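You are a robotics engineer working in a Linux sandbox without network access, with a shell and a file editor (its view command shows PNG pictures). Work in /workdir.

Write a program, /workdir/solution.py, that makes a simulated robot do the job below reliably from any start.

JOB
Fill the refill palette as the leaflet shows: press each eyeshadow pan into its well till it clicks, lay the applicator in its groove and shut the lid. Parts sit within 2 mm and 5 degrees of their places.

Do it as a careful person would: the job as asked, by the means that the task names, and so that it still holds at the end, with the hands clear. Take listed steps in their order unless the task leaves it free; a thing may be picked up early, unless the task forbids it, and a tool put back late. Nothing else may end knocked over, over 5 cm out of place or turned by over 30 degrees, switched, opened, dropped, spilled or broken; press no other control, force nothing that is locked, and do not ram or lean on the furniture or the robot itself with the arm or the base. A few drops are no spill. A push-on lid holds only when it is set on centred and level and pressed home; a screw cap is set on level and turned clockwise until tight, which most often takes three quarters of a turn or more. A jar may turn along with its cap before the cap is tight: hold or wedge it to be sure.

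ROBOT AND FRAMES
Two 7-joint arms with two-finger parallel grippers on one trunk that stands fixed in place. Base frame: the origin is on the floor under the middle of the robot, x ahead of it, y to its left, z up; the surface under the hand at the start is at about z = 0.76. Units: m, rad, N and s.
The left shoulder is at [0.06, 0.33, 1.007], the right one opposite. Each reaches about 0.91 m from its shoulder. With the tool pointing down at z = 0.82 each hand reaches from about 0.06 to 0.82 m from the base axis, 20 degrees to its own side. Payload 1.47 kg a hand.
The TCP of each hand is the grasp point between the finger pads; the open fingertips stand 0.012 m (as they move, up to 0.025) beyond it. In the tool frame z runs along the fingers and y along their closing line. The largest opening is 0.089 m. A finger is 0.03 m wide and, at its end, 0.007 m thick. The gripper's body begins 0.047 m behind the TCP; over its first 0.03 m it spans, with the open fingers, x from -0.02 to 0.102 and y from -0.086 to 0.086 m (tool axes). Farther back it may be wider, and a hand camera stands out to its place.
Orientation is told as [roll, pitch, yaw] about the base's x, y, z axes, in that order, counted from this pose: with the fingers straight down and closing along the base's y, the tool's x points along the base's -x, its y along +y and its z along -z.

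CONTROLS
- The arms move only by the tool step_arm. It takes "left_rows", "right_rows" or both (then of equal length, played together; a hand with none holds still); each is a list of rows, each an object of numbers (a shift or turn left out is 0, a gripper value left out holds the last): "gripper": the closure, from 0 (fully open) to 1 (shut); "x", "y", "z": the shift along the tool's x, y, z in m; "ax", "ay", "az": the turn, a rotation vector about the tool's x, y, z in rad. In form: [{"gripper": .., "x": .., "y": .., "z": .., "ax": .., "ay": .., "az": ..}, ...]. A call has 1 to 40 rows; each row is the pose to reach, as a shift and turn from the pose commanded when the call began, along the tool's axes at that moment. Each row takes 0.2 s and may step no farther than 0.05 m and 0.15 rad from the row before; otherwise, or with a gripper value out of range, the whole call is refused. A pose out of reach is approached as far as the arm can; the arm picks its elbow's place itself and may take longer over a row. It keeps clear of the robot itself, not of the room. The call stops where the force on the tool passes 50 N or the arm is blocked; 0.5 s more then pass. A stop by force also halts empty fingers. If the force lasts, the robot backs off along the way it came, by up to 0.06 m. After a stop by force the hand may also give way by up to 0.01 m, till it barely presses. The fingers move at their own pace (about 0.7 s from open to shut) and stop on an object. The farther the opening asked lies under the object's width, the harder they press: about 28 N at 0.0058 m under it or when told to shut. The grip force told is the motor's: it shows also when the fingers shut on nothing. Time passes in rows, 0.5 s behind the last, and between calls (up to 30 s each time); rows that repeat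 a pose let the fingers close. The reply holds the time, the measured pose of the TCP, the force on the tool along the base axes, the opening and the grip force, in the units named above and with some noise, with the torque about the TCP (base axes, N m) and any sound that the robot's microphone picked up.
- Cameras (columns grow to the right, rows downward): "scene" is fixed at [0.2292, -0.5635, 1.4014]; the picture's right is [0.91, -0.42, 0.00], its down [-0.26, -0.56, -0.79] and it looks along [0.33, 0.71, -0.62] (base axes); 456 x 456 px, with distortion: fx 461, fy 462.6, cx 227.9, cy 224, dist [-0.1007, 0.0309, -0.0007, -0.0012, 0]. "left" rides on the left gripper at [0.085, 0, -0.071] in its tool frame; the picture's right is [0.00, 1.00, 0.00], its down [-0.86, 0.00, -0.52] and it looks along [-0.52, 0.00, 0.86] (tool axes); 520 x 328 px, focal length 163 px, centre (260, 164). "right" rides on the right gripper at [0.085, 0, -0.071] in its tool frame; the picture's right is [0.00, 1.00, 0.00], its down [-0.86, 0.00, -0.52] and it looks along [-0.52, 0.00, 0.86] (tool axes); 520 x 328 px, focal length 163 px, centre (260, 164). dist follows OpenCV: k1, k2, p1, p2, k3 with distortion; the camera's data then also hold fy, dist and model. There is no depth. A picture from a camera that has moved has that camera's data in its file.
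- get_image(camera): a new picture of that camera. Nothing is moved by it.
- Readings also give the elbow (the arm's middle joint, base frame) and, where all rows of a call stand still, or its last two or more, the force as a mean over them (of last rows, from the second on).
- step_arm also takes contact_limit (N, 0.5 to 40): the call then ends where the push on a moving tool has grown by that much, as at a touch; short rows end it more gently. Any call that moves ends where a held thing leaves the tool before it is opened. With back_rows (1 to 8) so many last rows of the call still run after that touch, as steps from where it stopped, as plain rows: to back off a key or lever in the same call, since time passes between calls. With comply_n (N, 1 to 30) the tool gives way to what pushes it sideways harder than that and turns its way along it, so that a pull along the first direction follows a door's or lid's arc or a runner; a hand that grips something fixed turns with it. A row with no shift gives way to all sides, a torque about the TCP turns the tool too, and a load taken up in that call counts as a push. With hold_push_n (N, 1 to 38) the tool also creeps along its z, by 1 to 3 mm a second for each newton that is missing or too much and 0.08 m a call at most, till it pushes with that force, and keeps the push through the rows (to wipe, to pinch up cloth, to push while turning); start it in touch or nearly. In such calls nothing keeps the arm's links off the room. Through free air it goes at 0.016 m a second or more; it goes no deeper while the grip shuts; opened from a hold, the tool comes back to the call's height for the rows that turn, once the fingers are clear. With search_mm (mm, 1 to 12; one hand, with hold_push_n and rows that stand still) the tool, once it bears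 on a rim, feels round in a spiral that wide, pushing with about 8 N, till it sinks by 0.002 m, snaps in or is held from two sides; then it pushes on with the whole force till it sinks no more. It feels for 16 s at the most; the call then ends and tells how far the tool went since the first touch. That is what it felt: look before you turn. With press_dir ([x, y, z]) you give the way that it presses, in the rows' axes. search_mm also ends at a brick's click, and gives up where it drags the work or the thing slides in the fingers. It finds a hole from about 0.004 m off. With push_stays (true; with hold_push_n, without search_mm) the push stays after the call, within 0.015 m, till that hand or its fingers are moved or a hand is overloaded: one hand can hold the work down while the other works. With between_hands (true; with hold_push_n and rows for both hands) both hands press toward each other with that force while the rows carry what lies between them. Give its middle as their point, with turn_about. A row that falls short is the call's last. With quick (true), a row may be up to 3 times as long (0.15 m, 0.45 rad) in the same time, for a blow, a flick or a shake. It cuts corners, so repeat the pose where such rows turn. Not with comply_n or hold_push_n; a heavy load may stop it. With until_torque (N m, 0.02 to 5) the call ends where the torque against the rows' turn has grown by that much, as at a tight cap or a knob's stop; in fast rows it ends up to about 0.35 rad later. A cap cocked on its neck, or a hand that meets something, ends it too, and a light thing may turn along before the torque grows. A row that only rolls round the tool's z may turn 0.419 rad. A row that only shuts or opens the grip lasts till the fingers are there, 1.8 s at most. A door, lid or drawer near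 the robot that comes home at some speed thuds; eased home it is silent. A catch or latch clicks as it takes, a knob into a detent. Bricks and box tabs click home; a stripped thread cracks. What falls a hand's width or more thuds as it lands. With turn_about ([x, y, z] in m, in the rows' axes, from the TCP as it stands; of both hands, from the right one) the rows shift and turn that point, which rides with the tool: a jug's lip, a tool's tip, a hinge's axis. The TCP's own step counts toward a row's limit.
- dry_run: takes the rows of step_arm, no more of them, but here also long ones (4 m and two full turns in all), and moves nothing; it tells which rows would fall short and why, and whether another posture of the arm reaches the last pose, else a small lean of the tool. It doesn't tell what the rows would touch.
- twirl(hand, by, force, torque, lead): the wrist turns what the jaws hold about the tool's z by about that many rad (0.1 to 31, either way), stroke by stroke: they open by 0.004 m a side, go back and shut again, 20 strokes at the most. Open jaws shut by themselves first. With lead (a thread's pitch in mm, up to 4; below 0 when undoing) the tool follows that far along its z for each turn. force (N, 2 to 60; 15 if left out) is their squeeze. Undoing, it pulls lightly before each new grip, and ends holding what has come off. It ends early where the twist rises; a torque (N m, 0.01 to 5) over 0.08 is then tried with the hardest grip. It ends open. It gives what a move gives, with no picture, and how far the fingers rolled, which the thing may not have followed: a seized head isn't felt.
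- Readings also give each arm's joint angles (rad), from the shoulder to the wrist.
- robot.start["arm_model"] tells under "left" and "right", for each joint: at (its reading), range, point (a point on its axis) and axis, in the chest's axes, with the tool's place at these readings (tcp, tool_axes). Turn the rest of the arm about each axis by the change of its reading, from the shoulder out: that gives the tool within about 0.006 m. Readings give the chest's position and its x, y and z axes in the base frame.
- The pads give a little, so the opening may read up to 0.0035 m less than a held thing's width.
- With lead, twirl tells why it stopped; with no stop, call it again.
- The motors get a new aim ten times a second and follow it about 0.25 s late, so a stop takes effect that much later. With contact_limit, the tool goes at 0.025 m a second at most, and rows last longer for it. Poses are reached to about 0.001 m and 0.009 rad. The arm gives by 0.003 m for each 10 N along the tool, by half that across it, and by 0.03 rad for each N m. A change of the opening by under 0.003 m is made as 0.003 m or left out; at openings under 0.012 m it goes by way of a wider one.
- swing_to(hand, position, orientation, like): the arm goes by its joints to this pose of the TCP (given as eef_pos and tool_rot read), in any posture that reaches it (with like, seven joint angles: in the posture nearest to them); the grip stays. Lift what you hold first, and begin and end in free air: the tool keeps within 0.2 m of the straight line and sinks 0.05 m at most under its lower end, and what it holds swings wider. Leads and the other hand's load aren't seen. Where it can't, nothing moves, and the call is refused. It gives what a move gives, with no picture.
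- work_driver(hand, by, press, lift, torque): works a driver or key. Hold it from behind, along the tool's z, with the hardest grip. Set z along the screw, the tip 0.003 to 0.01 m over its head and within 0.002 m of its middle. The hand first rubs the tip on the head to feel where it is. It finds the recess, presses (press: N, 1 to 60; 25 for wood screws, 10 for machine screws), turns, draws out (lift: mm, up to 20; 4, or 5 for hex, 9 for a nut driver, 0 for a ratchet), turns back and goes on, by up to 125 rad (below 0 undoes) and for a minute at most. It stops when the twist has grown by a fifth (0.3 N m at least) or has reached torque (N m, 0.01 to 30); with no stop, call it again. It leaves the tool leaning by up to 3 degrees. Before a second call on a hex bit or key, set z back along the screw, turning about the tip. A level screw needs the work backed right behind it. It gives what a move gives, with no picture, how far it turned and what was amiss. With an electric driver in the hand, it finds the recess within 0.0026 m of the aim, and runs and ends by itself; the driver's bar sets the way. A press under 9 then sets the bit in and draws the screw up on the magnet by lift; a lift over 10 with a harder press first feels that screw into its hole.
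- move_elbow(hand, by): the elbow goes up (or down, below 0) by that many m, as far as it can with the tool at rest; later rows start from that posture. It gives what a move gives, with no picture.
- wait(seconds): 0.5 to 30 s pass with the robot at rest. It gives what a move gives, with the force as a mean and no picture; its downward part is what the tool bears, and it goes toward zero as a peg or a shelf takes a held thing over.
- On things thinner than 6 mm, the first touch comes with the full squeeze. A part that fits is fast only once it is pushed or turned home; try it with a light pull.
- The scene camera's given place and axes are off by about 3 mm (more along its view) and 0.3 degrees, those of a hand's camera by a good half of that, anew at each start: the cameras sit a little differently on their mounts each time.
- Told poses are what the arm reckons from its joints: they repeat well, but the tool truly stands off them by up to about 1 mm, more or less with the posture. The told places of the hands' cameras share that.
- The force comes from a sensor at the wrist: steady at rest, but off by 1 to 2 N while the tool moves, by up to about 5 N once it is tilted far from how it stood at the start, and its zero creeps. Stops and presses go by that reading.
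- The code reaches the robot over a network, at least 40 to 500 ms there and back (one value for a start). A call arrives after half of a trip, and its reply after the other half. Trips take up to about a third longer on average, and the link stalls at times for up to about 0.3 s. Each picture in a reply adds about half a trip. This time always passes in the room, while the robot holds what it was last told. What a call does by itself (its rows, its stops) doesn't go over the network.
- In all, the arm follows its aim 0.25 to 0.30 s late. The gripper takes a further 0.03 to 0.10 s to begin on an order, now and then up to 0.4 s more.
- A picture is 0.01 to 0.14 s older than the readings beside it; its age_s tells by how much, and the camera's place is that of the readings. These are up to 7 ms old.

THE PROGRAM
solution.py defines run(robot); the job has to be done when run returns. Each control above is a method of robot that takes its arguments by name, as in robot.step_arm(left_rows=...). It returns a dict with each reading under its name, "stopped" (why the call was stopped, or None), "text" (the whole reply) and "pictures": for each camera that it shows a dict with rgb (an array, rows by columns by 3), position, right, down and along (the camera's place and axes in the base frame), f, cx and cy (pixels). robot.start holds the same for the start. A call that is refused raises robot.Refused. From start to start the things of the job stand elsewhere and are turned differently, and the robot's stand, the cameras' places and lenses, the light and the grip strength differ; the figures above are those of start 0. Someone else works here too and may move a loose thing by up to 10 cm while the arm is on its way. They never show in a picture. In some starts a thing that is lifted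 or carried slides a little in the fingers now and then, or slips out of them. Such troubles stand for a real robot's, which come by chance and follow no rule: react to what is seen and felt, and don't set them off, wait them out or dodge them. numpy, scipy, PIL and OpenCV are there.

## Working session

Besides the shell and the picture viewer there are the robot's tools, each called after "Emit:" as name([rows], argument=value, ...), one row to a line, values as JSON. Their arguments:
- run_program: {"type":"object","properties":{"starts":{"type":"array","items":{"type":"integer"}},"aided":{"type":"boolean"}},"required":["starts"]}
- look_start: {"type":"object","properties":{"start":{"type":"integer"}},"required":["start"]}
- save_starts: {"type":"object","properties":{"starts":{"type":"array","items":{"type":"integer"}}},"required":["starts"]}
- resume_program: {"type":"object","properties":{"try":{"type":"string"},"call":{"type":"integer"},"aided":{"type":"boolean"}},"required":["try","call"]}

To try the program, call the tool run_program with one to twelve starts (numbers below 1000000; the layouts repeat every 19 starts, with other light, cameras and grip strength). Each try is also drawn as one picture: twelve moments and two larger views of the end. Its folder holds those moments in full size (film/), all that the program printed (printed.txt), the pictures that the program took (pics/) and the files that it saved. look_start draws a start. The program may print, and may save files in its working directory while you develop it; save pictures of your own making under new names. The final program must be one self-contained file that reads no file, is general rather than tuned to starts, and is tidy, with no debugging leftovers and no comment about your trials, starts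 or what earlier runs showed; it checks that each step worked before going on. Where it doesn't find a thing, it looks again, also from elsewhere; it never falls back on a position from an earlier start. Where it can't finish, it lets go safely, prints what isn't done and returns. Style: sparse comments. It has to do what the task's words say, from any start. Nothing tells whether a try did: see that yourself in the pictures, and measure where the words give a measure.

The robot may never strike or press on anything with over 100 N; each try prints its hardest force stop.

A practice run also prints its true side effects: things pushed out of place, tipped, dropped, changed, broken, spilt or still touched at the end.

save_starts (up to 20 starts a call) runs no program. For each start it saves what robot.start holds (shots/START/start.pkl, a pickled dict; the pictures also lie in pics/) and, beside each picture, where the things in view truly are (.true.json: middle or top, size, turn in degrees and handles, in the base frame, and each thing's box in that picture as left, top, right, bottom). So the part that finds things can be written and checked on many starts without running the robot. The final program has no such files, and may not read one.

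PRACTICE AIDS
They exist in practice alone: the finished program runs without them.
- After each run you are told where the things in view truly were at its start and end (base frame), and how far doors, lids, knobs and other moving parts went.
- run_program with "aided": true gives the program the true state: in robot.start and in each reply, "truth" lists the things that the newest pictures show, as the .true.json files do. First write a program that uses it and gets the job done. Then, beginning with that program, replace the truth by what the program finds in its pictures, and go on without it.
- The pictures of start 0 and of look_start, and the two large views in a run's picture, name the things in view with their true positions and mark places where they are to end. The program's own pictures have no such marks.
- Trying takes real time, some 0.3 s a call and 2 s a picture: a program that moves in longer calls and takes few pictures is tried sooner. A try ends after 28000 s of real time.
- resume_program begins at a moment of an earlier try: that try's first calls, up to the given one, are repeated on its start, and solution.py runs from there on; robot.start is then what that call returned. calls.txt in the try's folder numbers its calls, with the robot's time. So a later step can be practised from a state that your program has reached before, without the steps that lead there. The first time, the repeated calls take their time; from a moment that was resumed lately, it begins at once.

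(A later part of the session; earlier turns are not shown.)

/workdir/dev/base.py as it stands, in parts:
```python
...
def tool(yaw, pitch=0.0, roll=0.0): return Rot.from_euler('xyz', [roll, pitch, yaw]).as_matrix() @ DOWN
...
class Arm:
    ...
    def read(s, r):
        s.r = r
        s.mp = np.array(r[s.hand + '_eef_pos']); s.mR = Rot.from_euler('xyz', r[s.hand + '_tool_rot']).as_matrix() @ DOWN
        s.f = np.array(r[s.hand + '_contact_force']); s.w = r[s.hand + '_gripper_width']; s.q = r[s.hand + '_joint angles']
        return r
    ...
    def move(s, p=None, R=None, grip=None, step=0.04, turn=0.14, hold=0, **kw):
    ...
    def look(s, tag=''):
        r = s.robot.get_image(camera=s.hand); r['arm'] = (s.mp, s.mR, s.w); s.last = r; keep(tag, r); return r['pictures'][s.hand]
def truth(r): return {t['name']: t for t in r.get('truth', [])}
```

View /workdir/v/a.png

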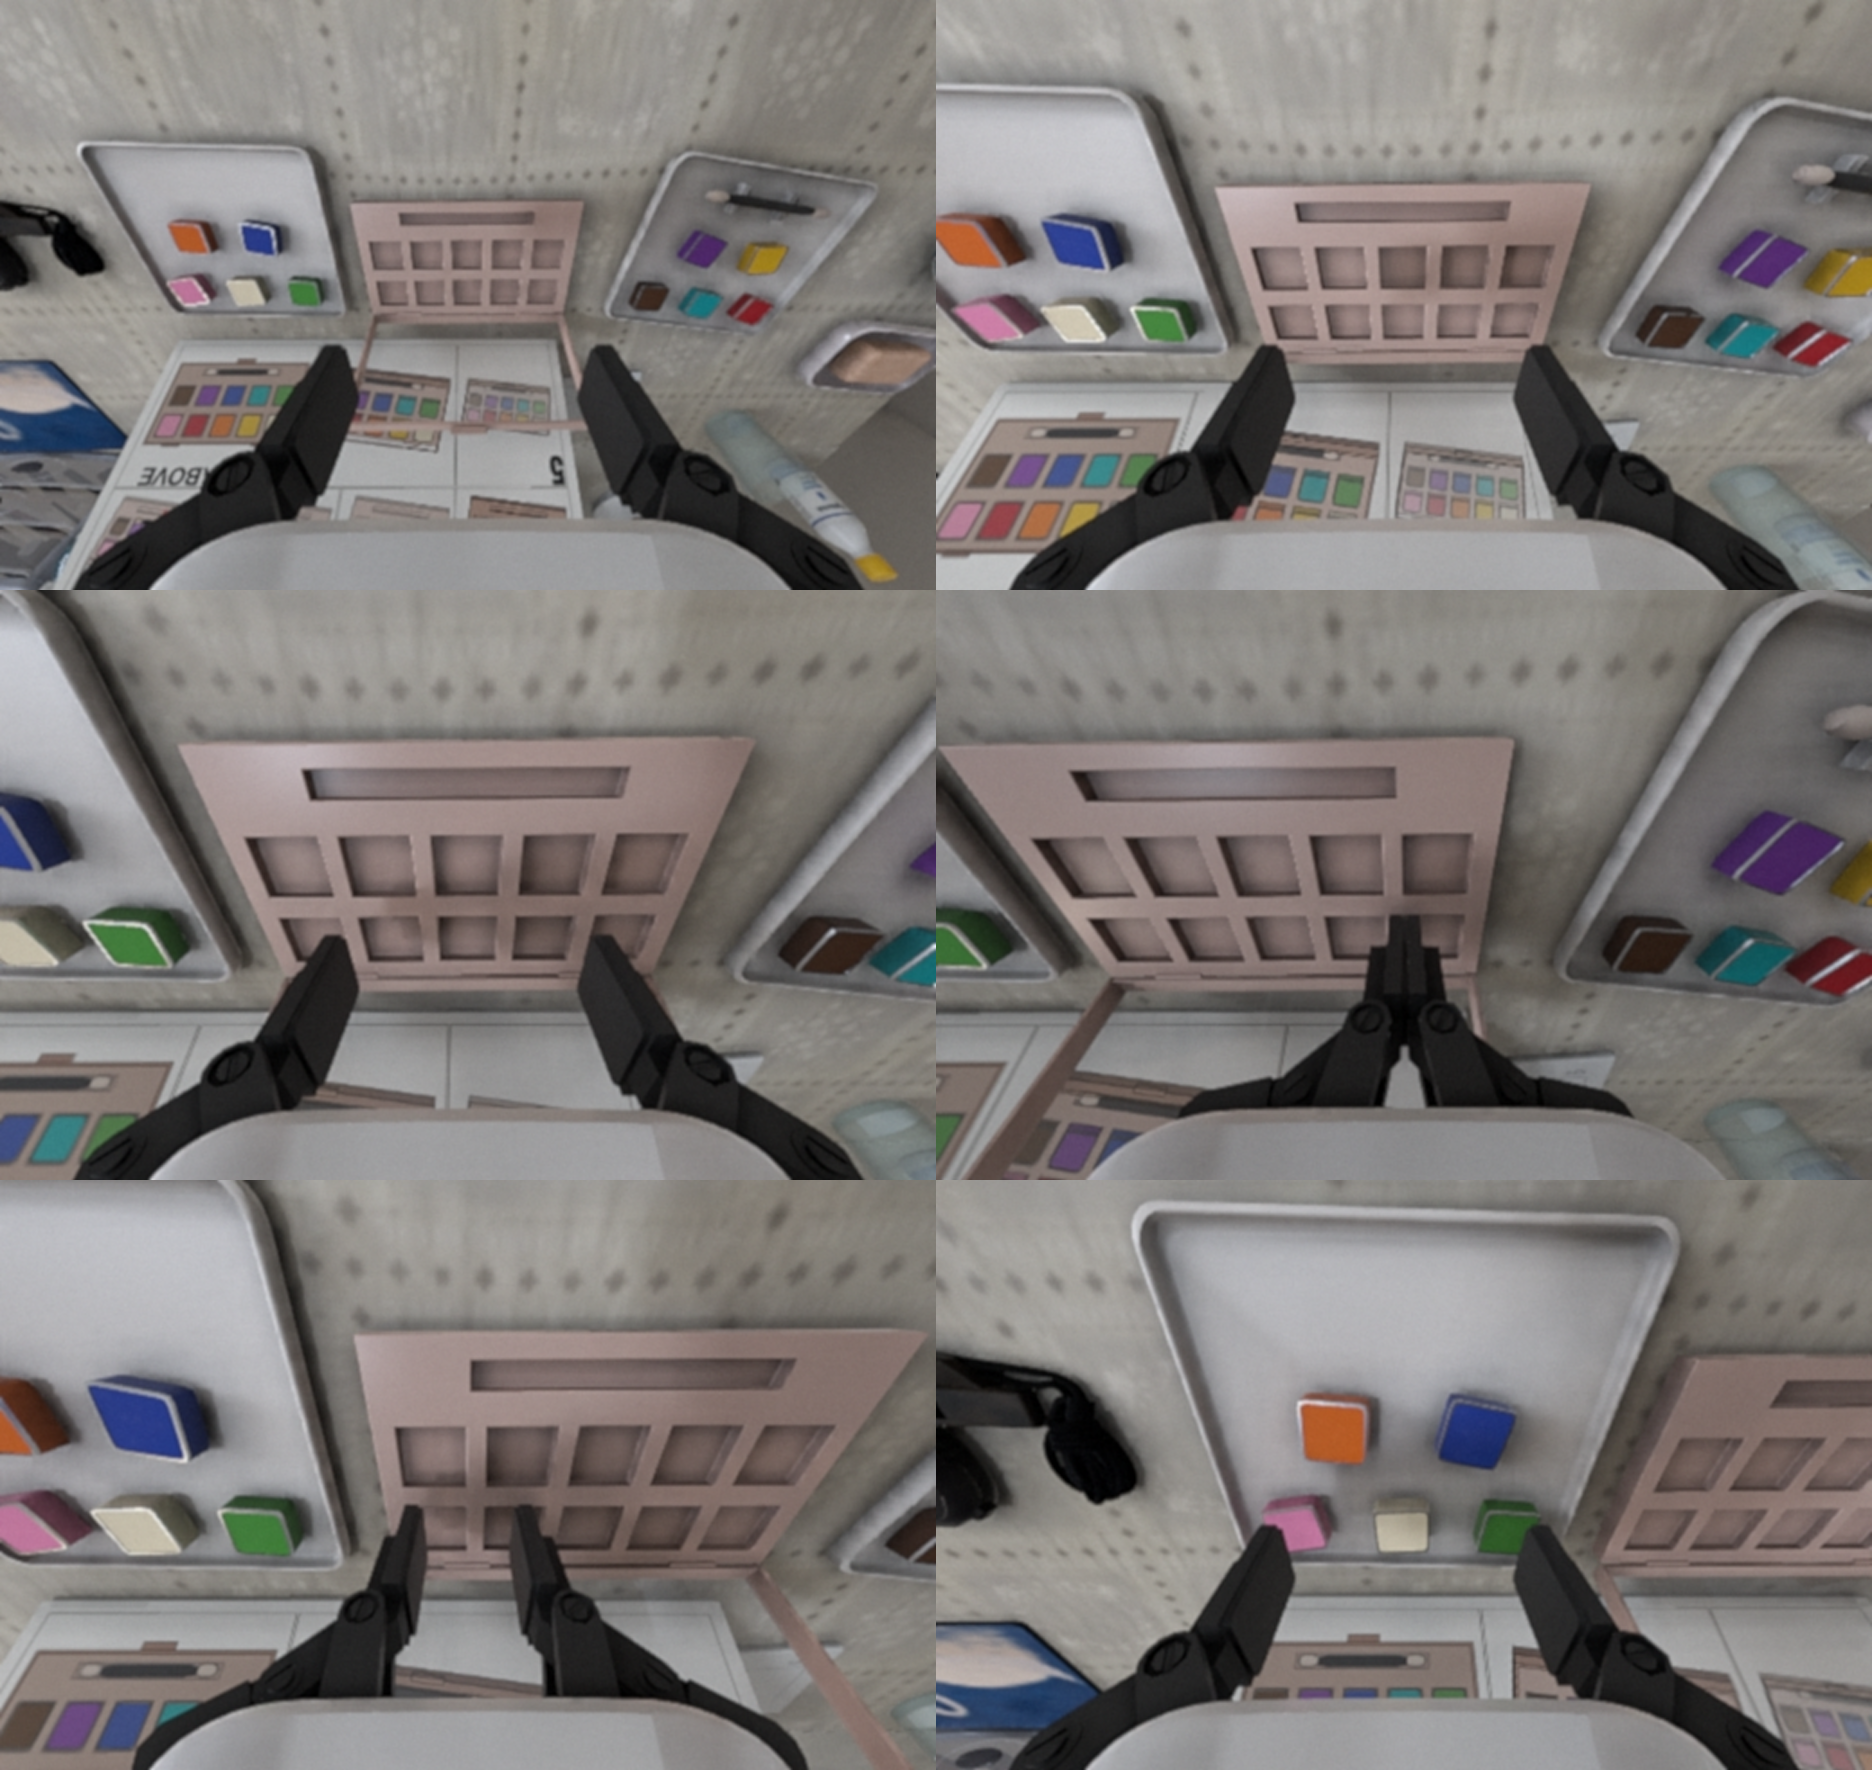

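```bash
cd /workdir; cat > dev/util.py <<'E'
import pickle,cv2,numpy as np
def proj(pic,P):
    d=np.asarray(P)-pic['position']
    z=d@pic['along']
    return np.stack([pic['cx']+pic['f']*(d@pic['right'])/z,pic['cy']+pic['f']*(d@pic['down'])/z],-1)
def rect(pic,c,yaw,z,half,res,off=0.5):
    xs=np.arange(-half[0],half[0],res)+res/2; ys=np.arange(half[1],-half[1],-res)-res/2
    X,Y=np.meshgrid(xs,ys); ca,sa=np.cos(yaw),np.sin(yaw)
    P=np.stack([c[0]+ca*X-sa*Y,c[1]+sa*X+ca*Y,X*0+z],-1)
    uv=(proj(pic,P)-off).astype(np.float32)
    return cv2.remap(pic['rgb'],uv[...,0],uv[...,1],cv2.INTER_CUBIC)
def grid(im,half,res,step=0.01):
    im=im.copy()
    for x in np.arange(-np.floor(half[0]/step)*step,half[0],step):
        u=int(round((x+half[0])/res)); cv2.line(im,(u,0),(u,8),(255,255,0),1); cv2.putText(im,f'{x*1000:.0f}',(u-10,20),0,0.35,(255,255,0))
    for y in np.arange(-np.floor(half[1]/step)*step,half[1],step):
        u=int(round((half[1]-y)/res)); cv2.line(im,(0,u),(8,u),(255,255,0),1); cv2.putText(im,f'{y*1000:.0f}',(10,u+4),0,0.35,(255,255,0))
    return im
def save(n,im): cv2.imwrite(f'/workdir/v/{n}.png',np.ascontiguousarray(im[:,:,::-1]))
E
python3 -c "
import sys; sys.path.insert(0,'dev')
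from util import *
L=pickle.load(open('runs/004_start3/log.pkl','rb'))
h=(0.11,0.07);res=0.00015
o=[grid(rect(L[i][1]['pictures']['right'],(0.63,-0.064),np.radians(-89.5),0.771,h,res),h,res) for i in (1,2)]
save('a',np.vstack(o))
for t,r in L:
    p=r['pictures']['right']; mp,mR,w=r['arm']
    print(t,mR.T@(p['position']-mp),mR.T@p['along'],mR.T@p['right'],p['f'],p['age_s'])
"
```

```text
hi [ 0.08460835 -0.00114818 -0.06984246] [-0.51607416  0.00285322  0.85655107] [ 2.97900720e-04  9.99996204e-01 -3.29910369e-03] 162.7 0.07
mid [ 0.08477972 -0.0008     -0.06976144] [-5.17027882e-01 -8.00000000e-04  8.55938741e-01] [-1.79958560e-03  1.00000000e+00 -1.07199181e-04] 162.7 0.088
low [ 0.08463943 -0.001      -0.06963086] [-5.15814571e-01 -4.00000000e-04  8.56770085e-01] [-1.59919680e-03  1.00000000e+00 -4.03199198e-04] 162.7 0.072
low2 [ 0.08396609 -0.00109496 -0.0703184 ] [-0.51585812 -0.00095356  0.85678438] [5.00617083e-04 1.00000520e+00 1.40051218e-03] 162.7 0.09
low3 [ 0.08410373 -0.00076359 -0.0705    ] [-0.51649867 -0.001366    0.8564    ] [-2.00000533e-03  1.00000000e+00  4.00000000e-04] 162.7 0.065
tray [ 0.08407036 -0.0008     -0.07031596] [-5.14657643e-01 -7.00000000e-04  8.57385771e-01] [-3.0069985e-04  1.0000000e+00  6.9969965e-04] 162.7 0.091
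tray2 [ 0.08437046 -0.0008     -0.07041566] [-0.51485744 -0.0011      0.85718557] [-8.0069960e-04  1.0000000e+00  6.9919965e-04] 162.7 0.066
```

View /workdir/v/a.png

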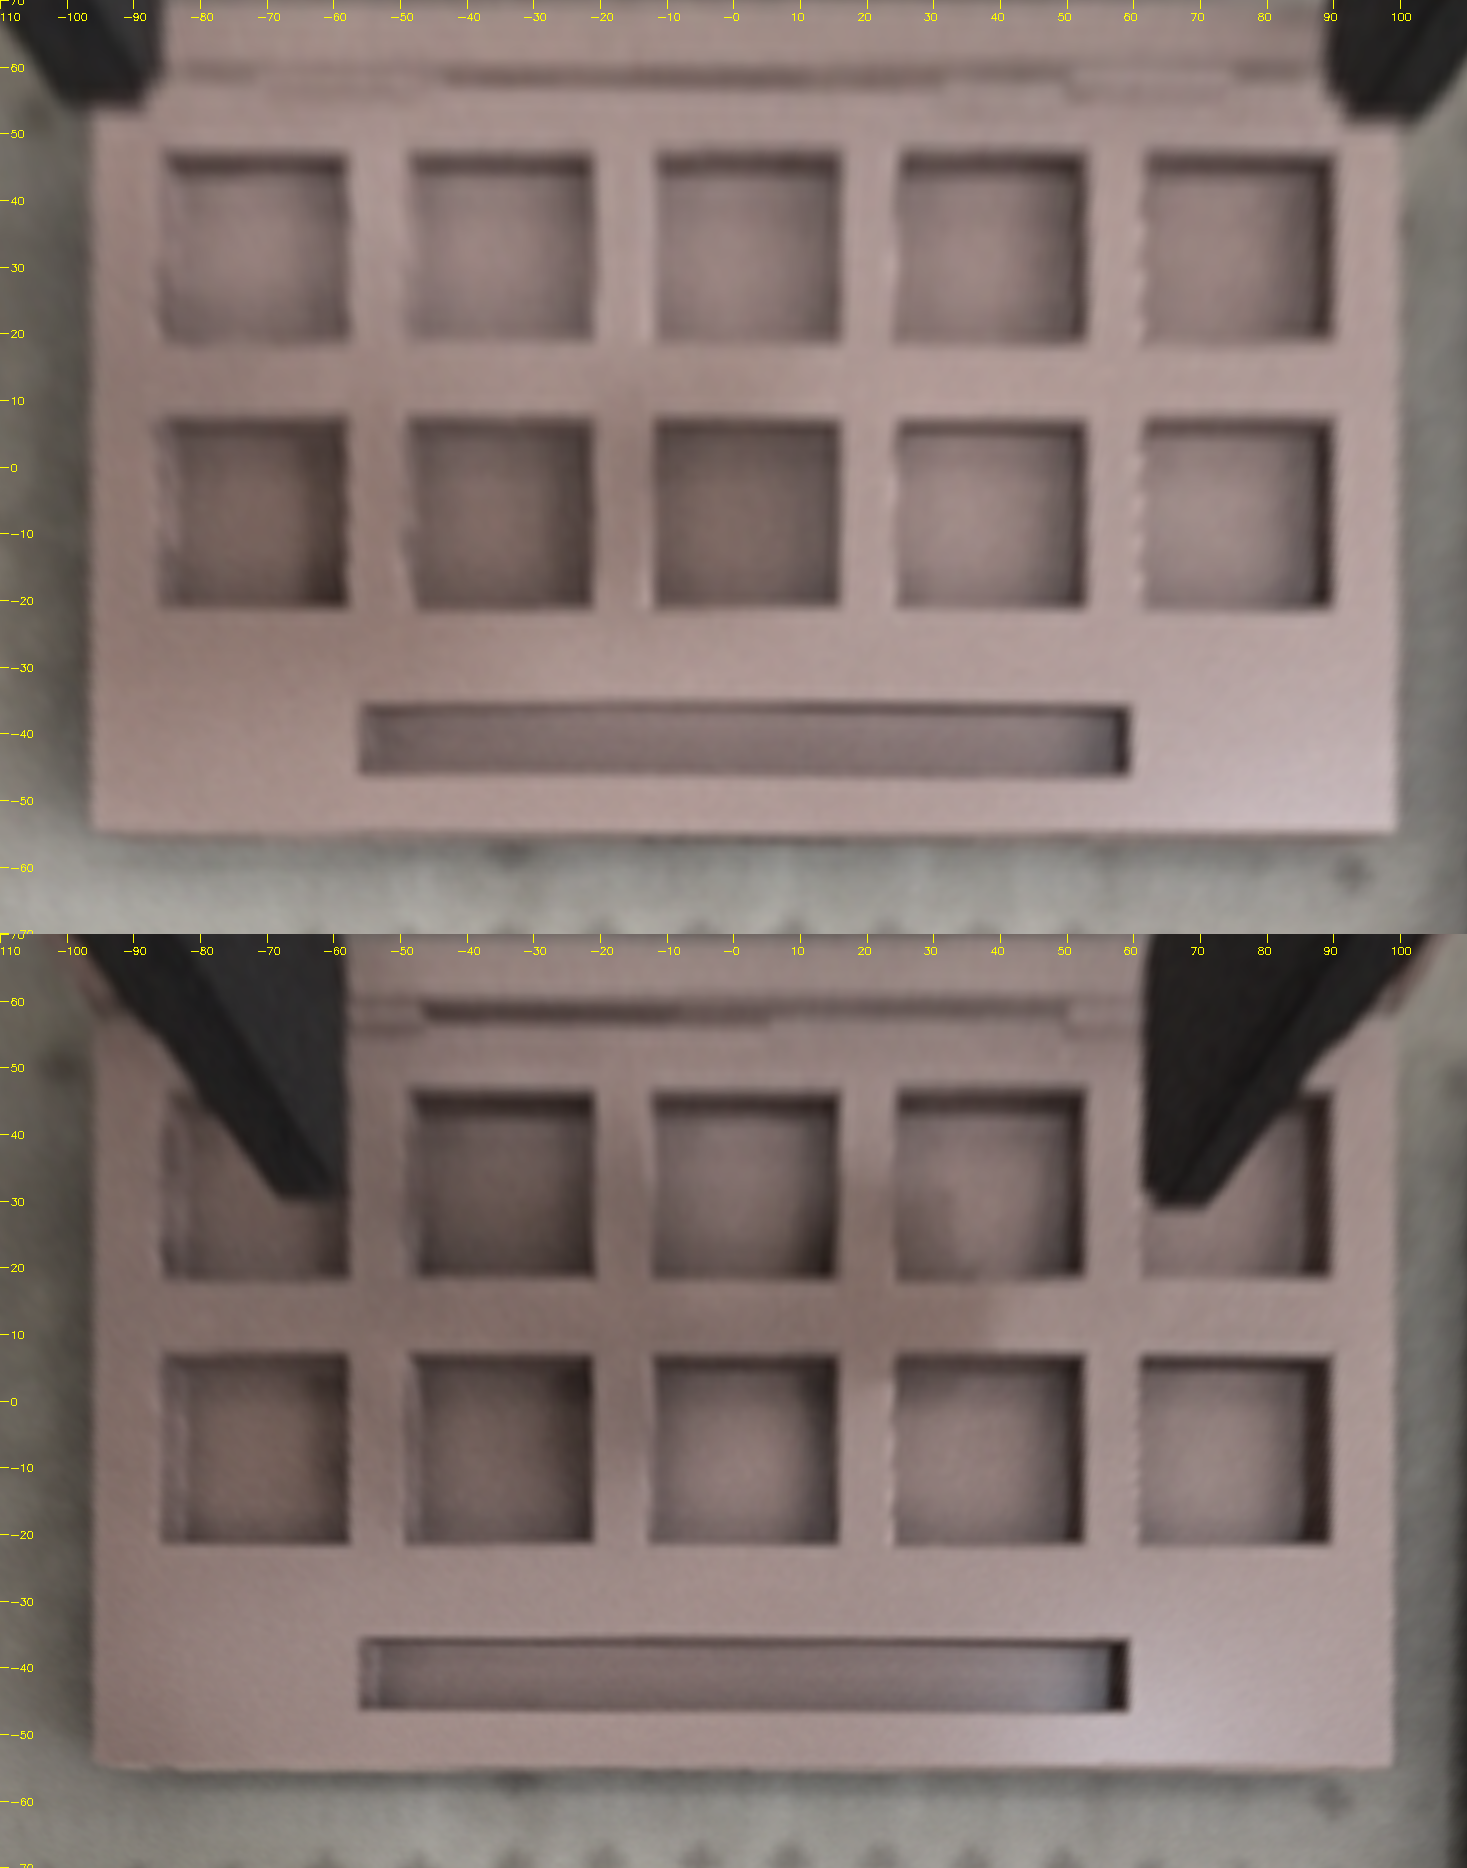

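```bash
cd /workdir; cat >> dev/util.py <<'E'
import json
def things(s):
    T={}
    for c in ('scene','left','right'):
        for t in json.load(open(f'/workdir/shots/{s}/pics/000_{c}.true.json'))['things']: T[t['name']]=t
    return T
def start(s): return pickle.load(open(f'/workdir/shots/{s}/start.pkl','rb'))
E
python3 - <<'E'
import sys; sys.path.insert(0,'dev')
from util import *
print(things(13)['leaflet'])
names=['cream','yellow','orange','red','pink','green','teal','blue','purple','brown']
for s in range(19):
    T=things(s);p=T['refill palette'];c=np.array(p['centre'][:2]);a=np.radians(p['yaw']);R=np.array([[np.cos(a),-np.sin(a)],[np.sin(a),np.cos(a)]])
    o=[]
    for i,n in enumerate(names):
        w=c+R@[(i%5-2)*0.037,0.032 if i<5 else -0.008]
        q=np.array(T[n+' eyeshadow pan']['centre'][:2])
        side=1 if n in('yellow','red','teal','purple','brown') else -1
        sh=np.array([0.06,0.33*side]);oh=np.array([0.06,-0.33*side])
        o.append(f"{n[:3]} {np.linalg.norm(q-sh)*1000:.0f}>{np.linalg.norm(w-sh)*1000:.0f}"+(f"[{np.linalg.norm(w-oh)*1000:.0f}]" if np.linalg.norm(w-sh)>0.71 else ''))
    print(s,f"tool {(p['yaw']+90+180)%360-180:.0f}",' '.join(o))
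m=start(0)['arm_model']['right'];P=np.array(m['point'])
print([np.linalg.norm(P[i+1]-P[i]) for i in range(6)],np.linalg.norm(P[3]-P[0]),np.linalg.norm(P[6]-m['tcp']))
E
```

```text
{'name': 'leaflet', 'centre': [0.765, -0.137, 0.893], 'size': [0.42, 0.193, 0.265], 'yaw': -90.0, 'tilt': 0, 'foot_top_z': [0.76, 1.025], 'box': [210, 155, 520, 328]}
0 tool -112 cre 584>629 yel 509>550 ora 523>593 red 555>477 pin 568>564 gre 606>663 tea 570>546 blu 546>629 pur 530>472 bro 589>435
1 tool -167 cre 605>564 yel 568>581 ora 545>591 red 619>528 pin 594>625 gre 620>602 tea 626>608 blu 561>627 pur 580>558 bro 638>535
2 tool 127 cre 562>521 yel 510>498 ora 504>594 red 565>526 pin 555>668 gre 574>518 tea 564>536 blu 516>592 pur 513>562 bro 569>579
3 tool 1 cre 601>691 yel 578>699 ora 545>658 red 631>741[645] pin 598>633 gre 609>656 tea 634>665 blu 552>622 pur 585>709 bro 643>732[595]
4 tool 70 cre 708>735[617] yel 639>654 ora 651>777[691] red 692>728[799] pin 701>823[765] gre 719>701 tea 696>655 blu 661>745[692] pur 646>729[769] bro 703>766[793]
5 tool 11 cre 650>721[659] yel 631>681 ora 592>696 red 686>728[687] pin 645>679 gre 659>684 tea 685>649 blu 600>658 pur 633>699 bro 690>725[640]
6 tool -94 cre 643>723[746] yel 639>713[690] ora 583>659 red 694>647 pin 632>597 gre 659>743[730] tea 692>696 blu 600>681 pur 639>629 bro 695>595
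7 tool 118 cre 661>545 yel 618>654 ora 607>619 red 651>688 pin 662>693 gre 665>547 tea 680>690 blu 608>621 pur 654>723[658] bro 712>741[695]
8 tool -76 cre 609>651 yel 570>720[614] ora 555>578 red 606>677 pin 610>505 gre 613>657 tea 632>690 blu 557>585 pur 604>644 bro 663>623
9 tool 90 cre 644>611 yel 612>581 ora 583>671 red 671>647 pin 627>732[681] gre 666>587 tea 661>601 blu 607>648 pur 604>665 bro 655>698
10 tool 84 cre 632>553 yel 643>629 ora 574>613 red 689>694 pin 625>676 gre 643>529 tea 704>650 blu 584>592 pur 665>713[624] bro 724>745[657]
11 tool 2 cre 595>688 yel 550>653 ora 540>652 red 587>693 pin 594>623 gre 603>655 tea 612>619 blu 546>617 pur 581>661 bro 640>685
12 tool -12 cre 664>732[684] yel 597>693 ora 607>683 red 640>715[661] pin 658>639 gre 676>704 tea 657>654 blu 618>653 pur 618>678 bro 678>693
13 tool -12 cre 555>634 yel 514>585 ora 496>580 red 561>614 pin 546>531 gre 569>609 tea 574>548 blu 511>552 pur 534>579 bro 592>597
14 tool 9 cre 612>691 yel 583>698 ora 555>668 red 628>747[659] pin 608>653 gre 621>654 tea 644>668 blu 563>629 pur 604>719[620] bro 664>746[613]
15 tool 135 cre 539>482 yel 542>589 ora 486>554 red 596>598 pin 542>626 gre 543>493 tea 599>628 blu 487>564 pur 550>637 bro 607>645
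16 tool -82 cre 602>650 yel 550>665 ora 544>580 red 582>613 pin 597>512 gre 611>664 tea 612>639 blu 554>596 pur 588>584 bro 645>558
17 tool -68 cre 578>692 yel 504>606 ora 516>620 red 549>561 pin 559>548 gre 600>701 tea 564>576 blu 540>630 pur 524>529 bro 584>508
18 tool -71 cre 557>653 yel 519>579 ora 496>582 red 573>534 pin 540>513 gre 579>665 tea 574>549 blu 519>596 pur 524>502 bro 581>481
[np.float64(0.0), np.float64(0.2930104776283606), np.float64(0.05245321725118488), np.float64(0.3512271914302764), np.float64(0.0), np.float64(0.12320531644373145)] 0.2977103626009682 0.1498001668890926
```

View /workdir/runs/004_start3/film.png

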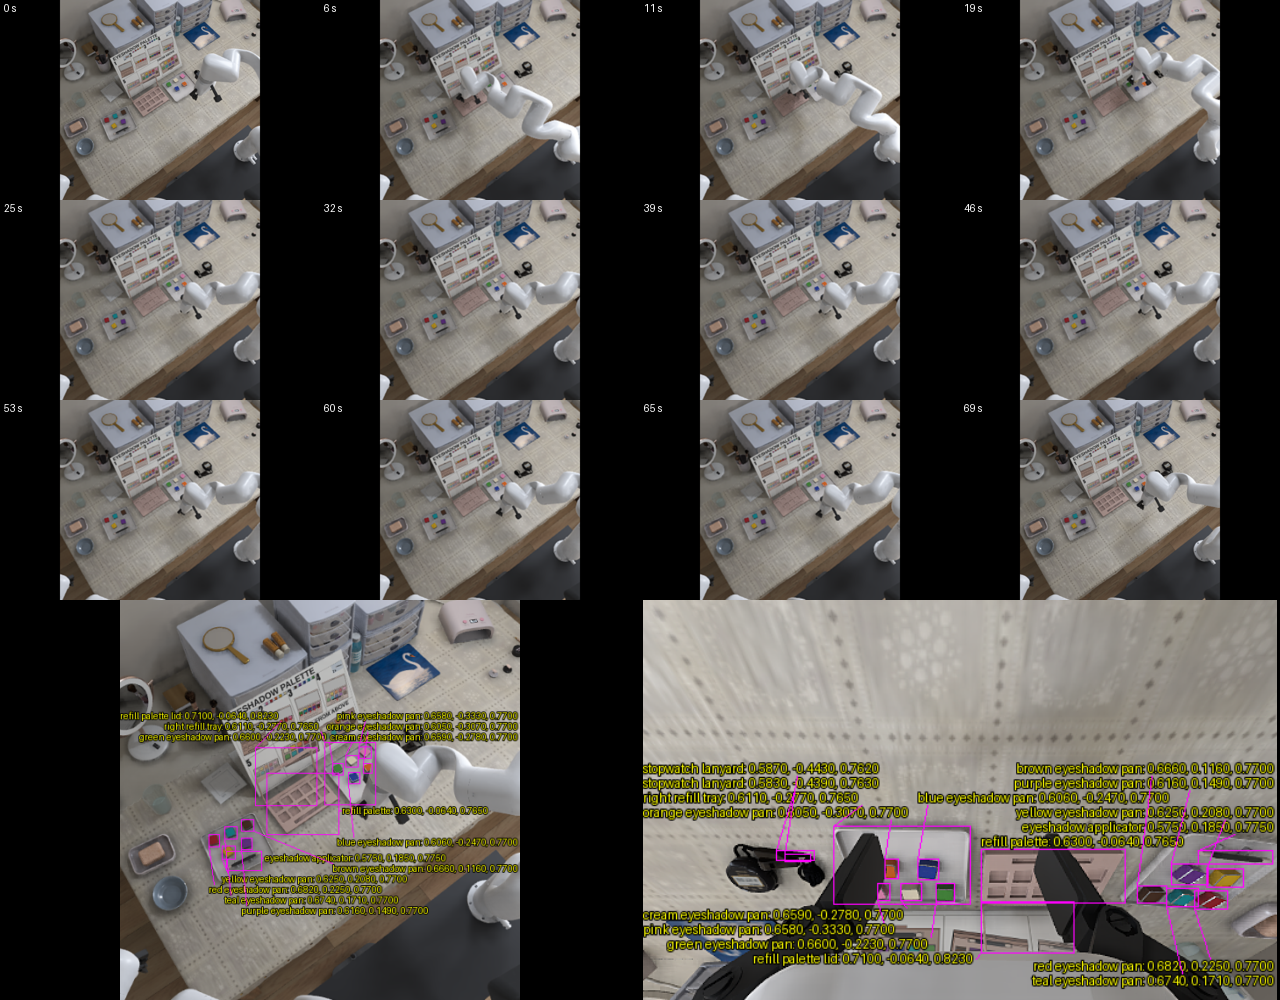

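```bash
cd /workdir; python3 -c "
import sys; sys.path.insert(0,'dev')
from util import *
L=pickle.load(open('runs/004_start3/log.pkl','rb'))
a=L[6][1]['pictures']['right']['rgb'][100:230,170:350]
b=L[4][1]['pictures']['right']['rgb'][90:220,0:180]
c=L[3][1]['pictures']['right']['rgb'][100:230,340:520]
d=L[0][1]['pictures']['right']['rgb'][70:200,330:510]
o=[cv2.resize(x,None,fx=5,fy=5,interpolation=cv2.INTER_CUBIC) for x in (a,b,c,d)]
save('a',np.vstack([np.hstack(o[:2]),np.hstack(o[2:])]))
"
```

```text
(no output)
```

View /workdir/v/a.png

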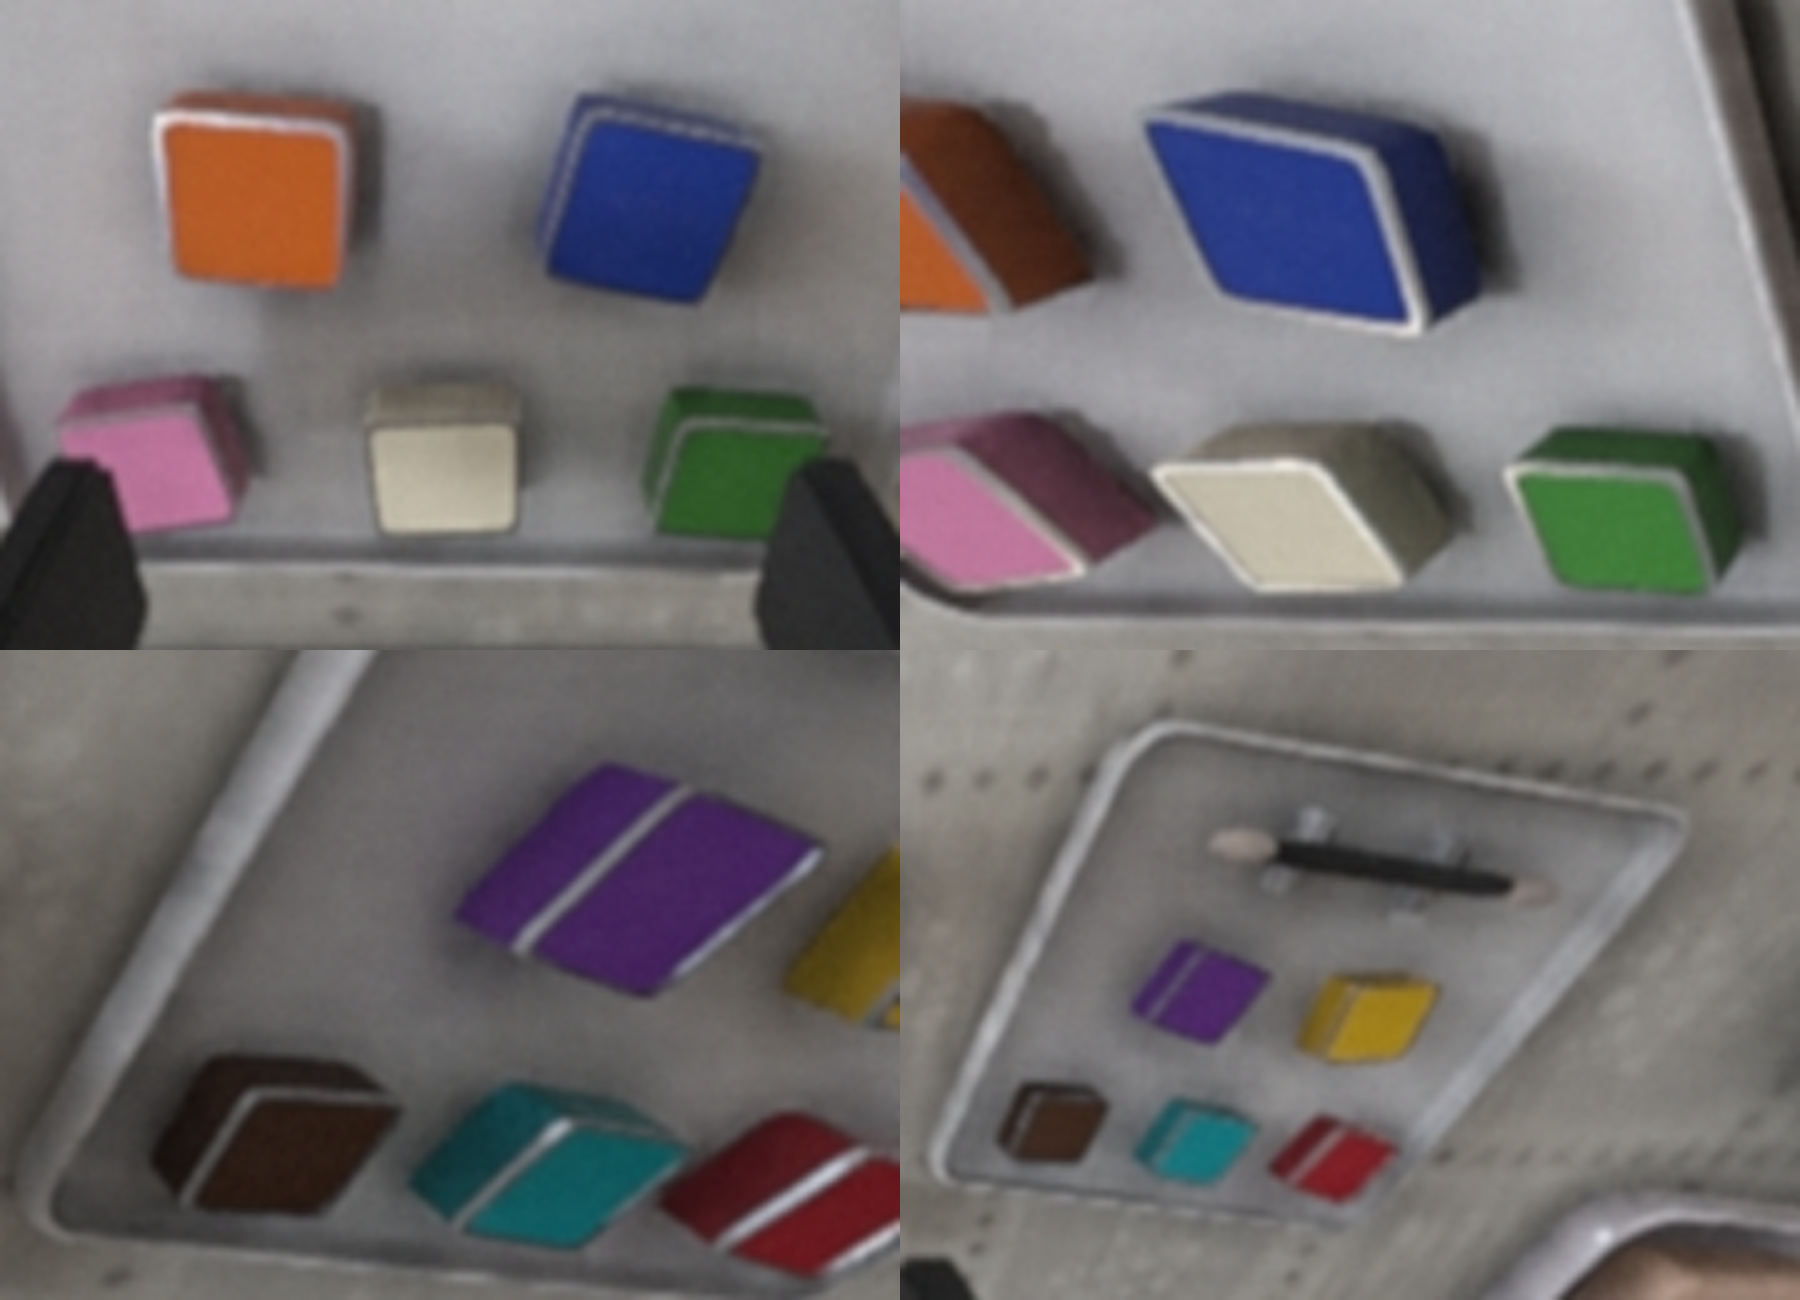

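```bash
cd /workdir; cat > dev/v0.py <<'E'
from scipy.ndimage import map_coordinates, gaussian_filter1d
def proj(pic, P):
    d = np.asarray(P) - pic['position']; z = d @ pic['along']
    return np.stack([pic['cx'] - .5 + pic['f'] * (d @ pic['right']) / z, pic['cy'] - .5 + pic['f'] * (d @ pic['down']) / z], -1)
def sample(img, uv):
    return cv2.remap(img, uv[..., 0].astype(np.float32), uv[..., 1].astype(np.float32), cv2.INTER_CUBIC)
def r2(a): return np.array([[np.cos(a), -np.sin(a)], [np.sin(a), np.cos(a)]])
WELLS = [np.array([(i % 5 - 2) * .037, .032 if i < 5 else -.008]) for i in range(10)]
NAMES = ['cream','yellow','orange','red','pink','green','teal','blue','purple','brown']
def box_edges(c, hx, hy, step=.002, margin=.004):
    P, N = [], []
    for n, h, l in (((1, 0), hx, hy), ((-1, 0), hx, hy), ((0, 1), hy, hx), ((0, -1), hy, hx)):
        n = np.array(n, float); t = np.array([-n[1], n[0]])
        for u in np.linspace(-l + margin, l - margin, max(2, int(2 * (l - margin) / step) + 1)):
            P.append(c + n * h + t * u); N.append(n)
    return np.array(P), np.array(N)
def edge_fit(pic, img, pose, z, P, N, spans=(.004, .002, .001, .001)):
    pose = np.array(pose, float); grow = 0
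    for sp in spans:
        R = r2(pose[2]); W = pose[:2] + P @ R.T; M = N @ R.T
        s = np.arange(-sp - .0006, sp + .00061, .0001)
        Q = W[:, None] + M[:, None] * s[None, :, None]
        pr = sample(img, proj(pic, np.dstack([Q, np.full(Q.shape[:2], z)])))
        g = gaussian_filter1d(pr, 3, axis=1, order=1)[:, 6:-6]
        k = g.argmax(1); d = s[6:-6][k]; w0 = np.clip(g.max(1) / np.median(g.max(1)), 0, 1) * (k > 0) * (k < g.shape[1] - 1)
        J = np.c_[M, P[:, 0] * N[:, 1] - P[:, 1] * N[:, 0], np.ones(len(P))]
        x = np.zeros(4)
        for it in range(10):
            w = w0 / (1 + ((d - J @ x) / (sp / 4)) ** 2)
            x = np.linalg.solve(J.T @ (J * w[:, None]) + 1e-9 * np.eye(4), J.T @ (w * d))
        pose += x[:3]
    return pose, x[3], np.median(np.abs(d - J @ x))
def fit_palette(pic, pose, skip=()):
    E = [box_edges(w, .0144, .0144) for i, w in enumerate(WELLS) if i not in skip] + [box_edges(np.array([0, -.042]), .058, .0055)]
    return edge_fit(pic, np.log(pic['rgb'].astype(np.float32).mean(2) + 5), pose, .771, np.vstack([e[0] for e in E]), np.vstack([e[1] for e in E]))
def fit_pan(pic, pose, z=.777):
    im = pic['rgb'].astype(np.float32)
    u, v = np.round(proj(pic, [pose[0], pose[1], z])).astype(int)
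    c = im[v - 3:v + 4, u - 3:u + 4].reshape(-1, 3).mean(0)
    d = np.linalg.norm(im - c, axis=2)
    P, N = box_edges(np.zeros(2), .0133, .0133, .001)
    return edge_fit(pic, np.minimum(d, 45), pose, z, P, N, (.003, .002, .001))
E
cat > t.py <<'E'
import sys; sys.path.insert(0,'dev')
from util import *
exec(open('dev/v0.py').read())
L=pickle.load(open('runs/004_start3/log.pkl','rb'))
np.set_printoptions(precision=5,suppress=True)
for t,r in L[:5]: print(t,*fit_palette(r['pictures']['right'],(0.63,-0.064,np.radians(-89))))
T=things(3);o=[]
for i in (5,6):
  row=[]
  for n in ('cream','orange','blue','green','pink'):
    t=T[n+' eyeshadow pan'];p,g,e=fit_pan(L[i][1]['pictures']['right'],(*t['centre'][:2],np.radians(t['yaw'])))
    print(n,p[:2]-t['centre'][:2],np.degrees(p[2])-t['yaw'],g,e)
    row.append(grid(rect(L[i][1]['pictures']['right'],p[:2],p[2],.777,(.022,.022),.00012),(.022,.022),.00012,.005))
  o.append(np.hstack(row))
save('a',np.vstack(o))
E
python3 t.py
```

```text
hi [ 0.63112 -0.06675 -1.56187] -0.00020591194147775847 0.00028615601854073045
mid [ 0.63091 -0.06573 -1.56532] -0.00017461809222580103 0.00023093340757922588
low [ 0.63067 -0.06542 -1.56433] -0.00014893693744965923 0.0003358100816689255
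low2 [ 0.6305  -0.06527 -1.5634 ] -0.00016405316732905523 0.0002596429746689733
low3 [ 0.6308  -0.06641 -1.56243] -0.0001805422820405561 0.00033105019361989653
cream [ 0.00023 -0.00147] -0.8990819997759587 -0.0008496696541797583 5.562763574169219e-05
orange [ 0.0008  -0.00324] 23.387460343879127 0.0018380944216626765 0.0023676108690877406
blue [ 0.00023 -0.0013 ] -0.10121947991366653 -0.0007638966065464088 0.00013974986795703577
green [-0.00004 -0.00252] 4.221132755227686 -0.0003699952121341379 0.0002454524936624844
pink [-0.00015 -0.00143] 0.309671774376838 -0.0008706355180760106 4.803266129487611e-05
cream [ 0.00031 -0.0015 ] 0.07877557201091179 -0.0006989742172149605 0.0002447739472621455
orange [ 0.00007 -0.00065] 0.12371642502314728 0.0 0.0009999999999999996
blue [ 0.00014 -0.00127] -0.1875038216615792 -0.0006160911716938151 0.00010663949937260003
green [ 0.00065 -0.00153] 0.618860475514424 -0.0003740991628763766 0.0001601491220471176
pink [-0.00032 -0.00085] 0.3275898775852397 -0.0008379070641525783 0.00014731078233116404
```

View /workdir/v/a.png

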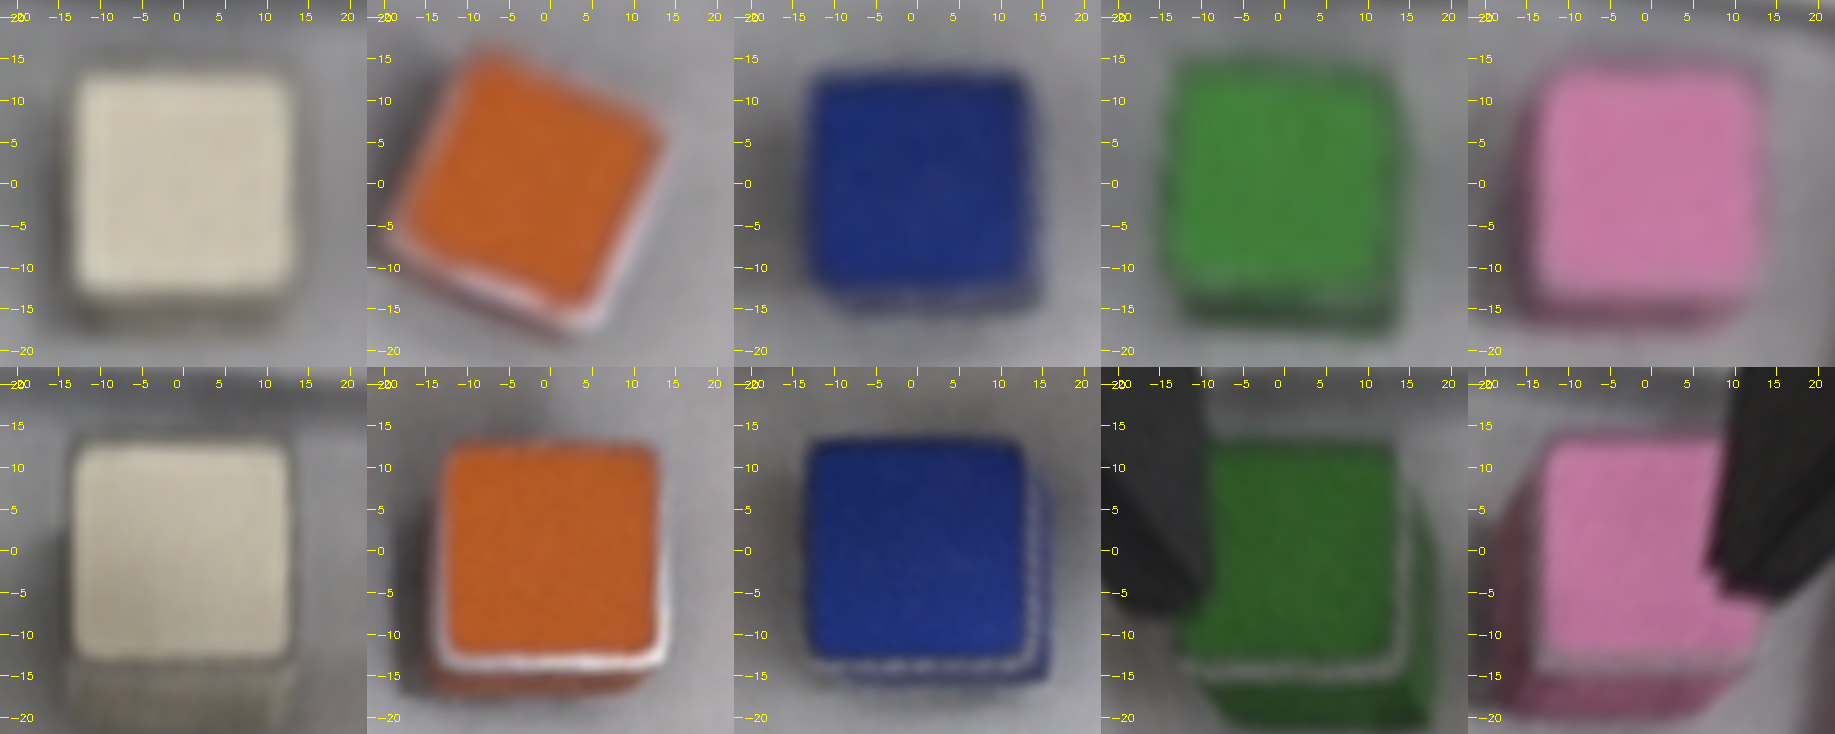

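```bash
cd /workdir; cat > dev/e2.py <<'E'
def extra(r): return [l for l in r['text'].split('\n') if not l.startswith(('left', 'right_', 'chest', 'clock', 'right joints'))]
def show(A, tag):
    print(f"  {tag}: cmd {np.round(A.p*1000,1)} at {np.round(A.mp*1000,1)} f {A.f} tq {A.r[A.hand+'_torque']} w {A.w} gf {A.r[A.hand+'_gripper_force']}", str(extra(A.r)).replace('the force on the tool changed by as much as was asked; the commanded pose now lies on the row\'s line, as far along as the tool got','touch')[:200])
def g(w): return 1 - w / .0895
def go(A, p, R=None, **k):
    A.move(p, R, hold=1, **k)
def run(robot):
    np.set_printoptions(precision=5, suppress=True)
    T = truth(robot.start); A = Arm(robot, 'right')
    t = T['refill palette']; pal = np.array([*t['centre'][:2], np.radians(t['yaw'])])
    for n, off in (('cream', (0, 0)), ('orange', (.001, 0)), ('pink', (0, .001)), ('green', (-.0015, -.0015)), ('blue', (.0025, 0))):
        print(n, off)
        t = T[n + ' eyeshadow pan']; q = np.array([*t['centre'][:2], np.radians(t['yaw'])])
        go(A, [q[0], q[1], .88], tool(q[2] + np.pi / 2), grip=g(.06))
        go(A, [q[0], q[1], .815]); pic = A.look(n + ' above')
        q2, gr, e = fit_pan(pic, q); print('  pan', q2 - q, gr, e)
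        if e < .0004: q[:2] = q2[:2]
        go(A, [q[0], q[1], .797], grip=g(.040), step=.006); show(A, 'down')
        A.move(grip=1); show(A, 'grip'); A.look(n + ' gripped')
        go(A, A.p + [0, 0, .03], step=.01); show(A, 'lift')
        i = NAMES.index(n); w = pal[:2] + r2(pal[2]) @ WELLS[i]
        go(A, [*w, .83], tool(pal[2] + np.pi / 2)); 
        go(A, [*w, .81]); pic = A.look(n + ' over well')
        pal, gr, e = fit_palette(pic, pal, skip=(i, i - 1, i + 1)); print('  pal', pal, gr, e)
        h, gr, e = fit_pan(pic, [*A.mp[:2], pal[2]], A.mp[2] - .02); print('  held', h[:2] - A.mp[:2], h[2] - pal[2], gr, e)
        w = pal[:2] + r2(pal[2]) @ (WELLS[i] + off) - (h[:2] - A.mp[:2])
        go(A, [*w, .807], tool(pal[2] + np.pi / 2)); A.move(A.p + (A.p - A.mp), hold=1); show(A, 'ready'); A.look(n + ' ready')
        for k in range(12):
            A.move(A.p - [0, 0, .001 if k < 6 else .0015], hold=2); show(A, 'push')
            if A.f[2] > 28: break
        A.look(n + ' pushed')
        A.move([*A.p[:2], A.mp[2]], hold=1); show(A, 'eased')
        A.move(grip=g(.031), hold=3); show(A, 'open')
        go(A, A.p + [0, 0, .02], step=.01); A.look(n + ' left')
        T.update(truth(A.last)); print('  ', T[n + ' eyeshadow pan'], T['refill palette'])
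        go(A, A.p + [0, 0, .05])
E
cat dev/base.py dev/v0.py dev/e2.py > solution.py
```

```text
(no output)
```

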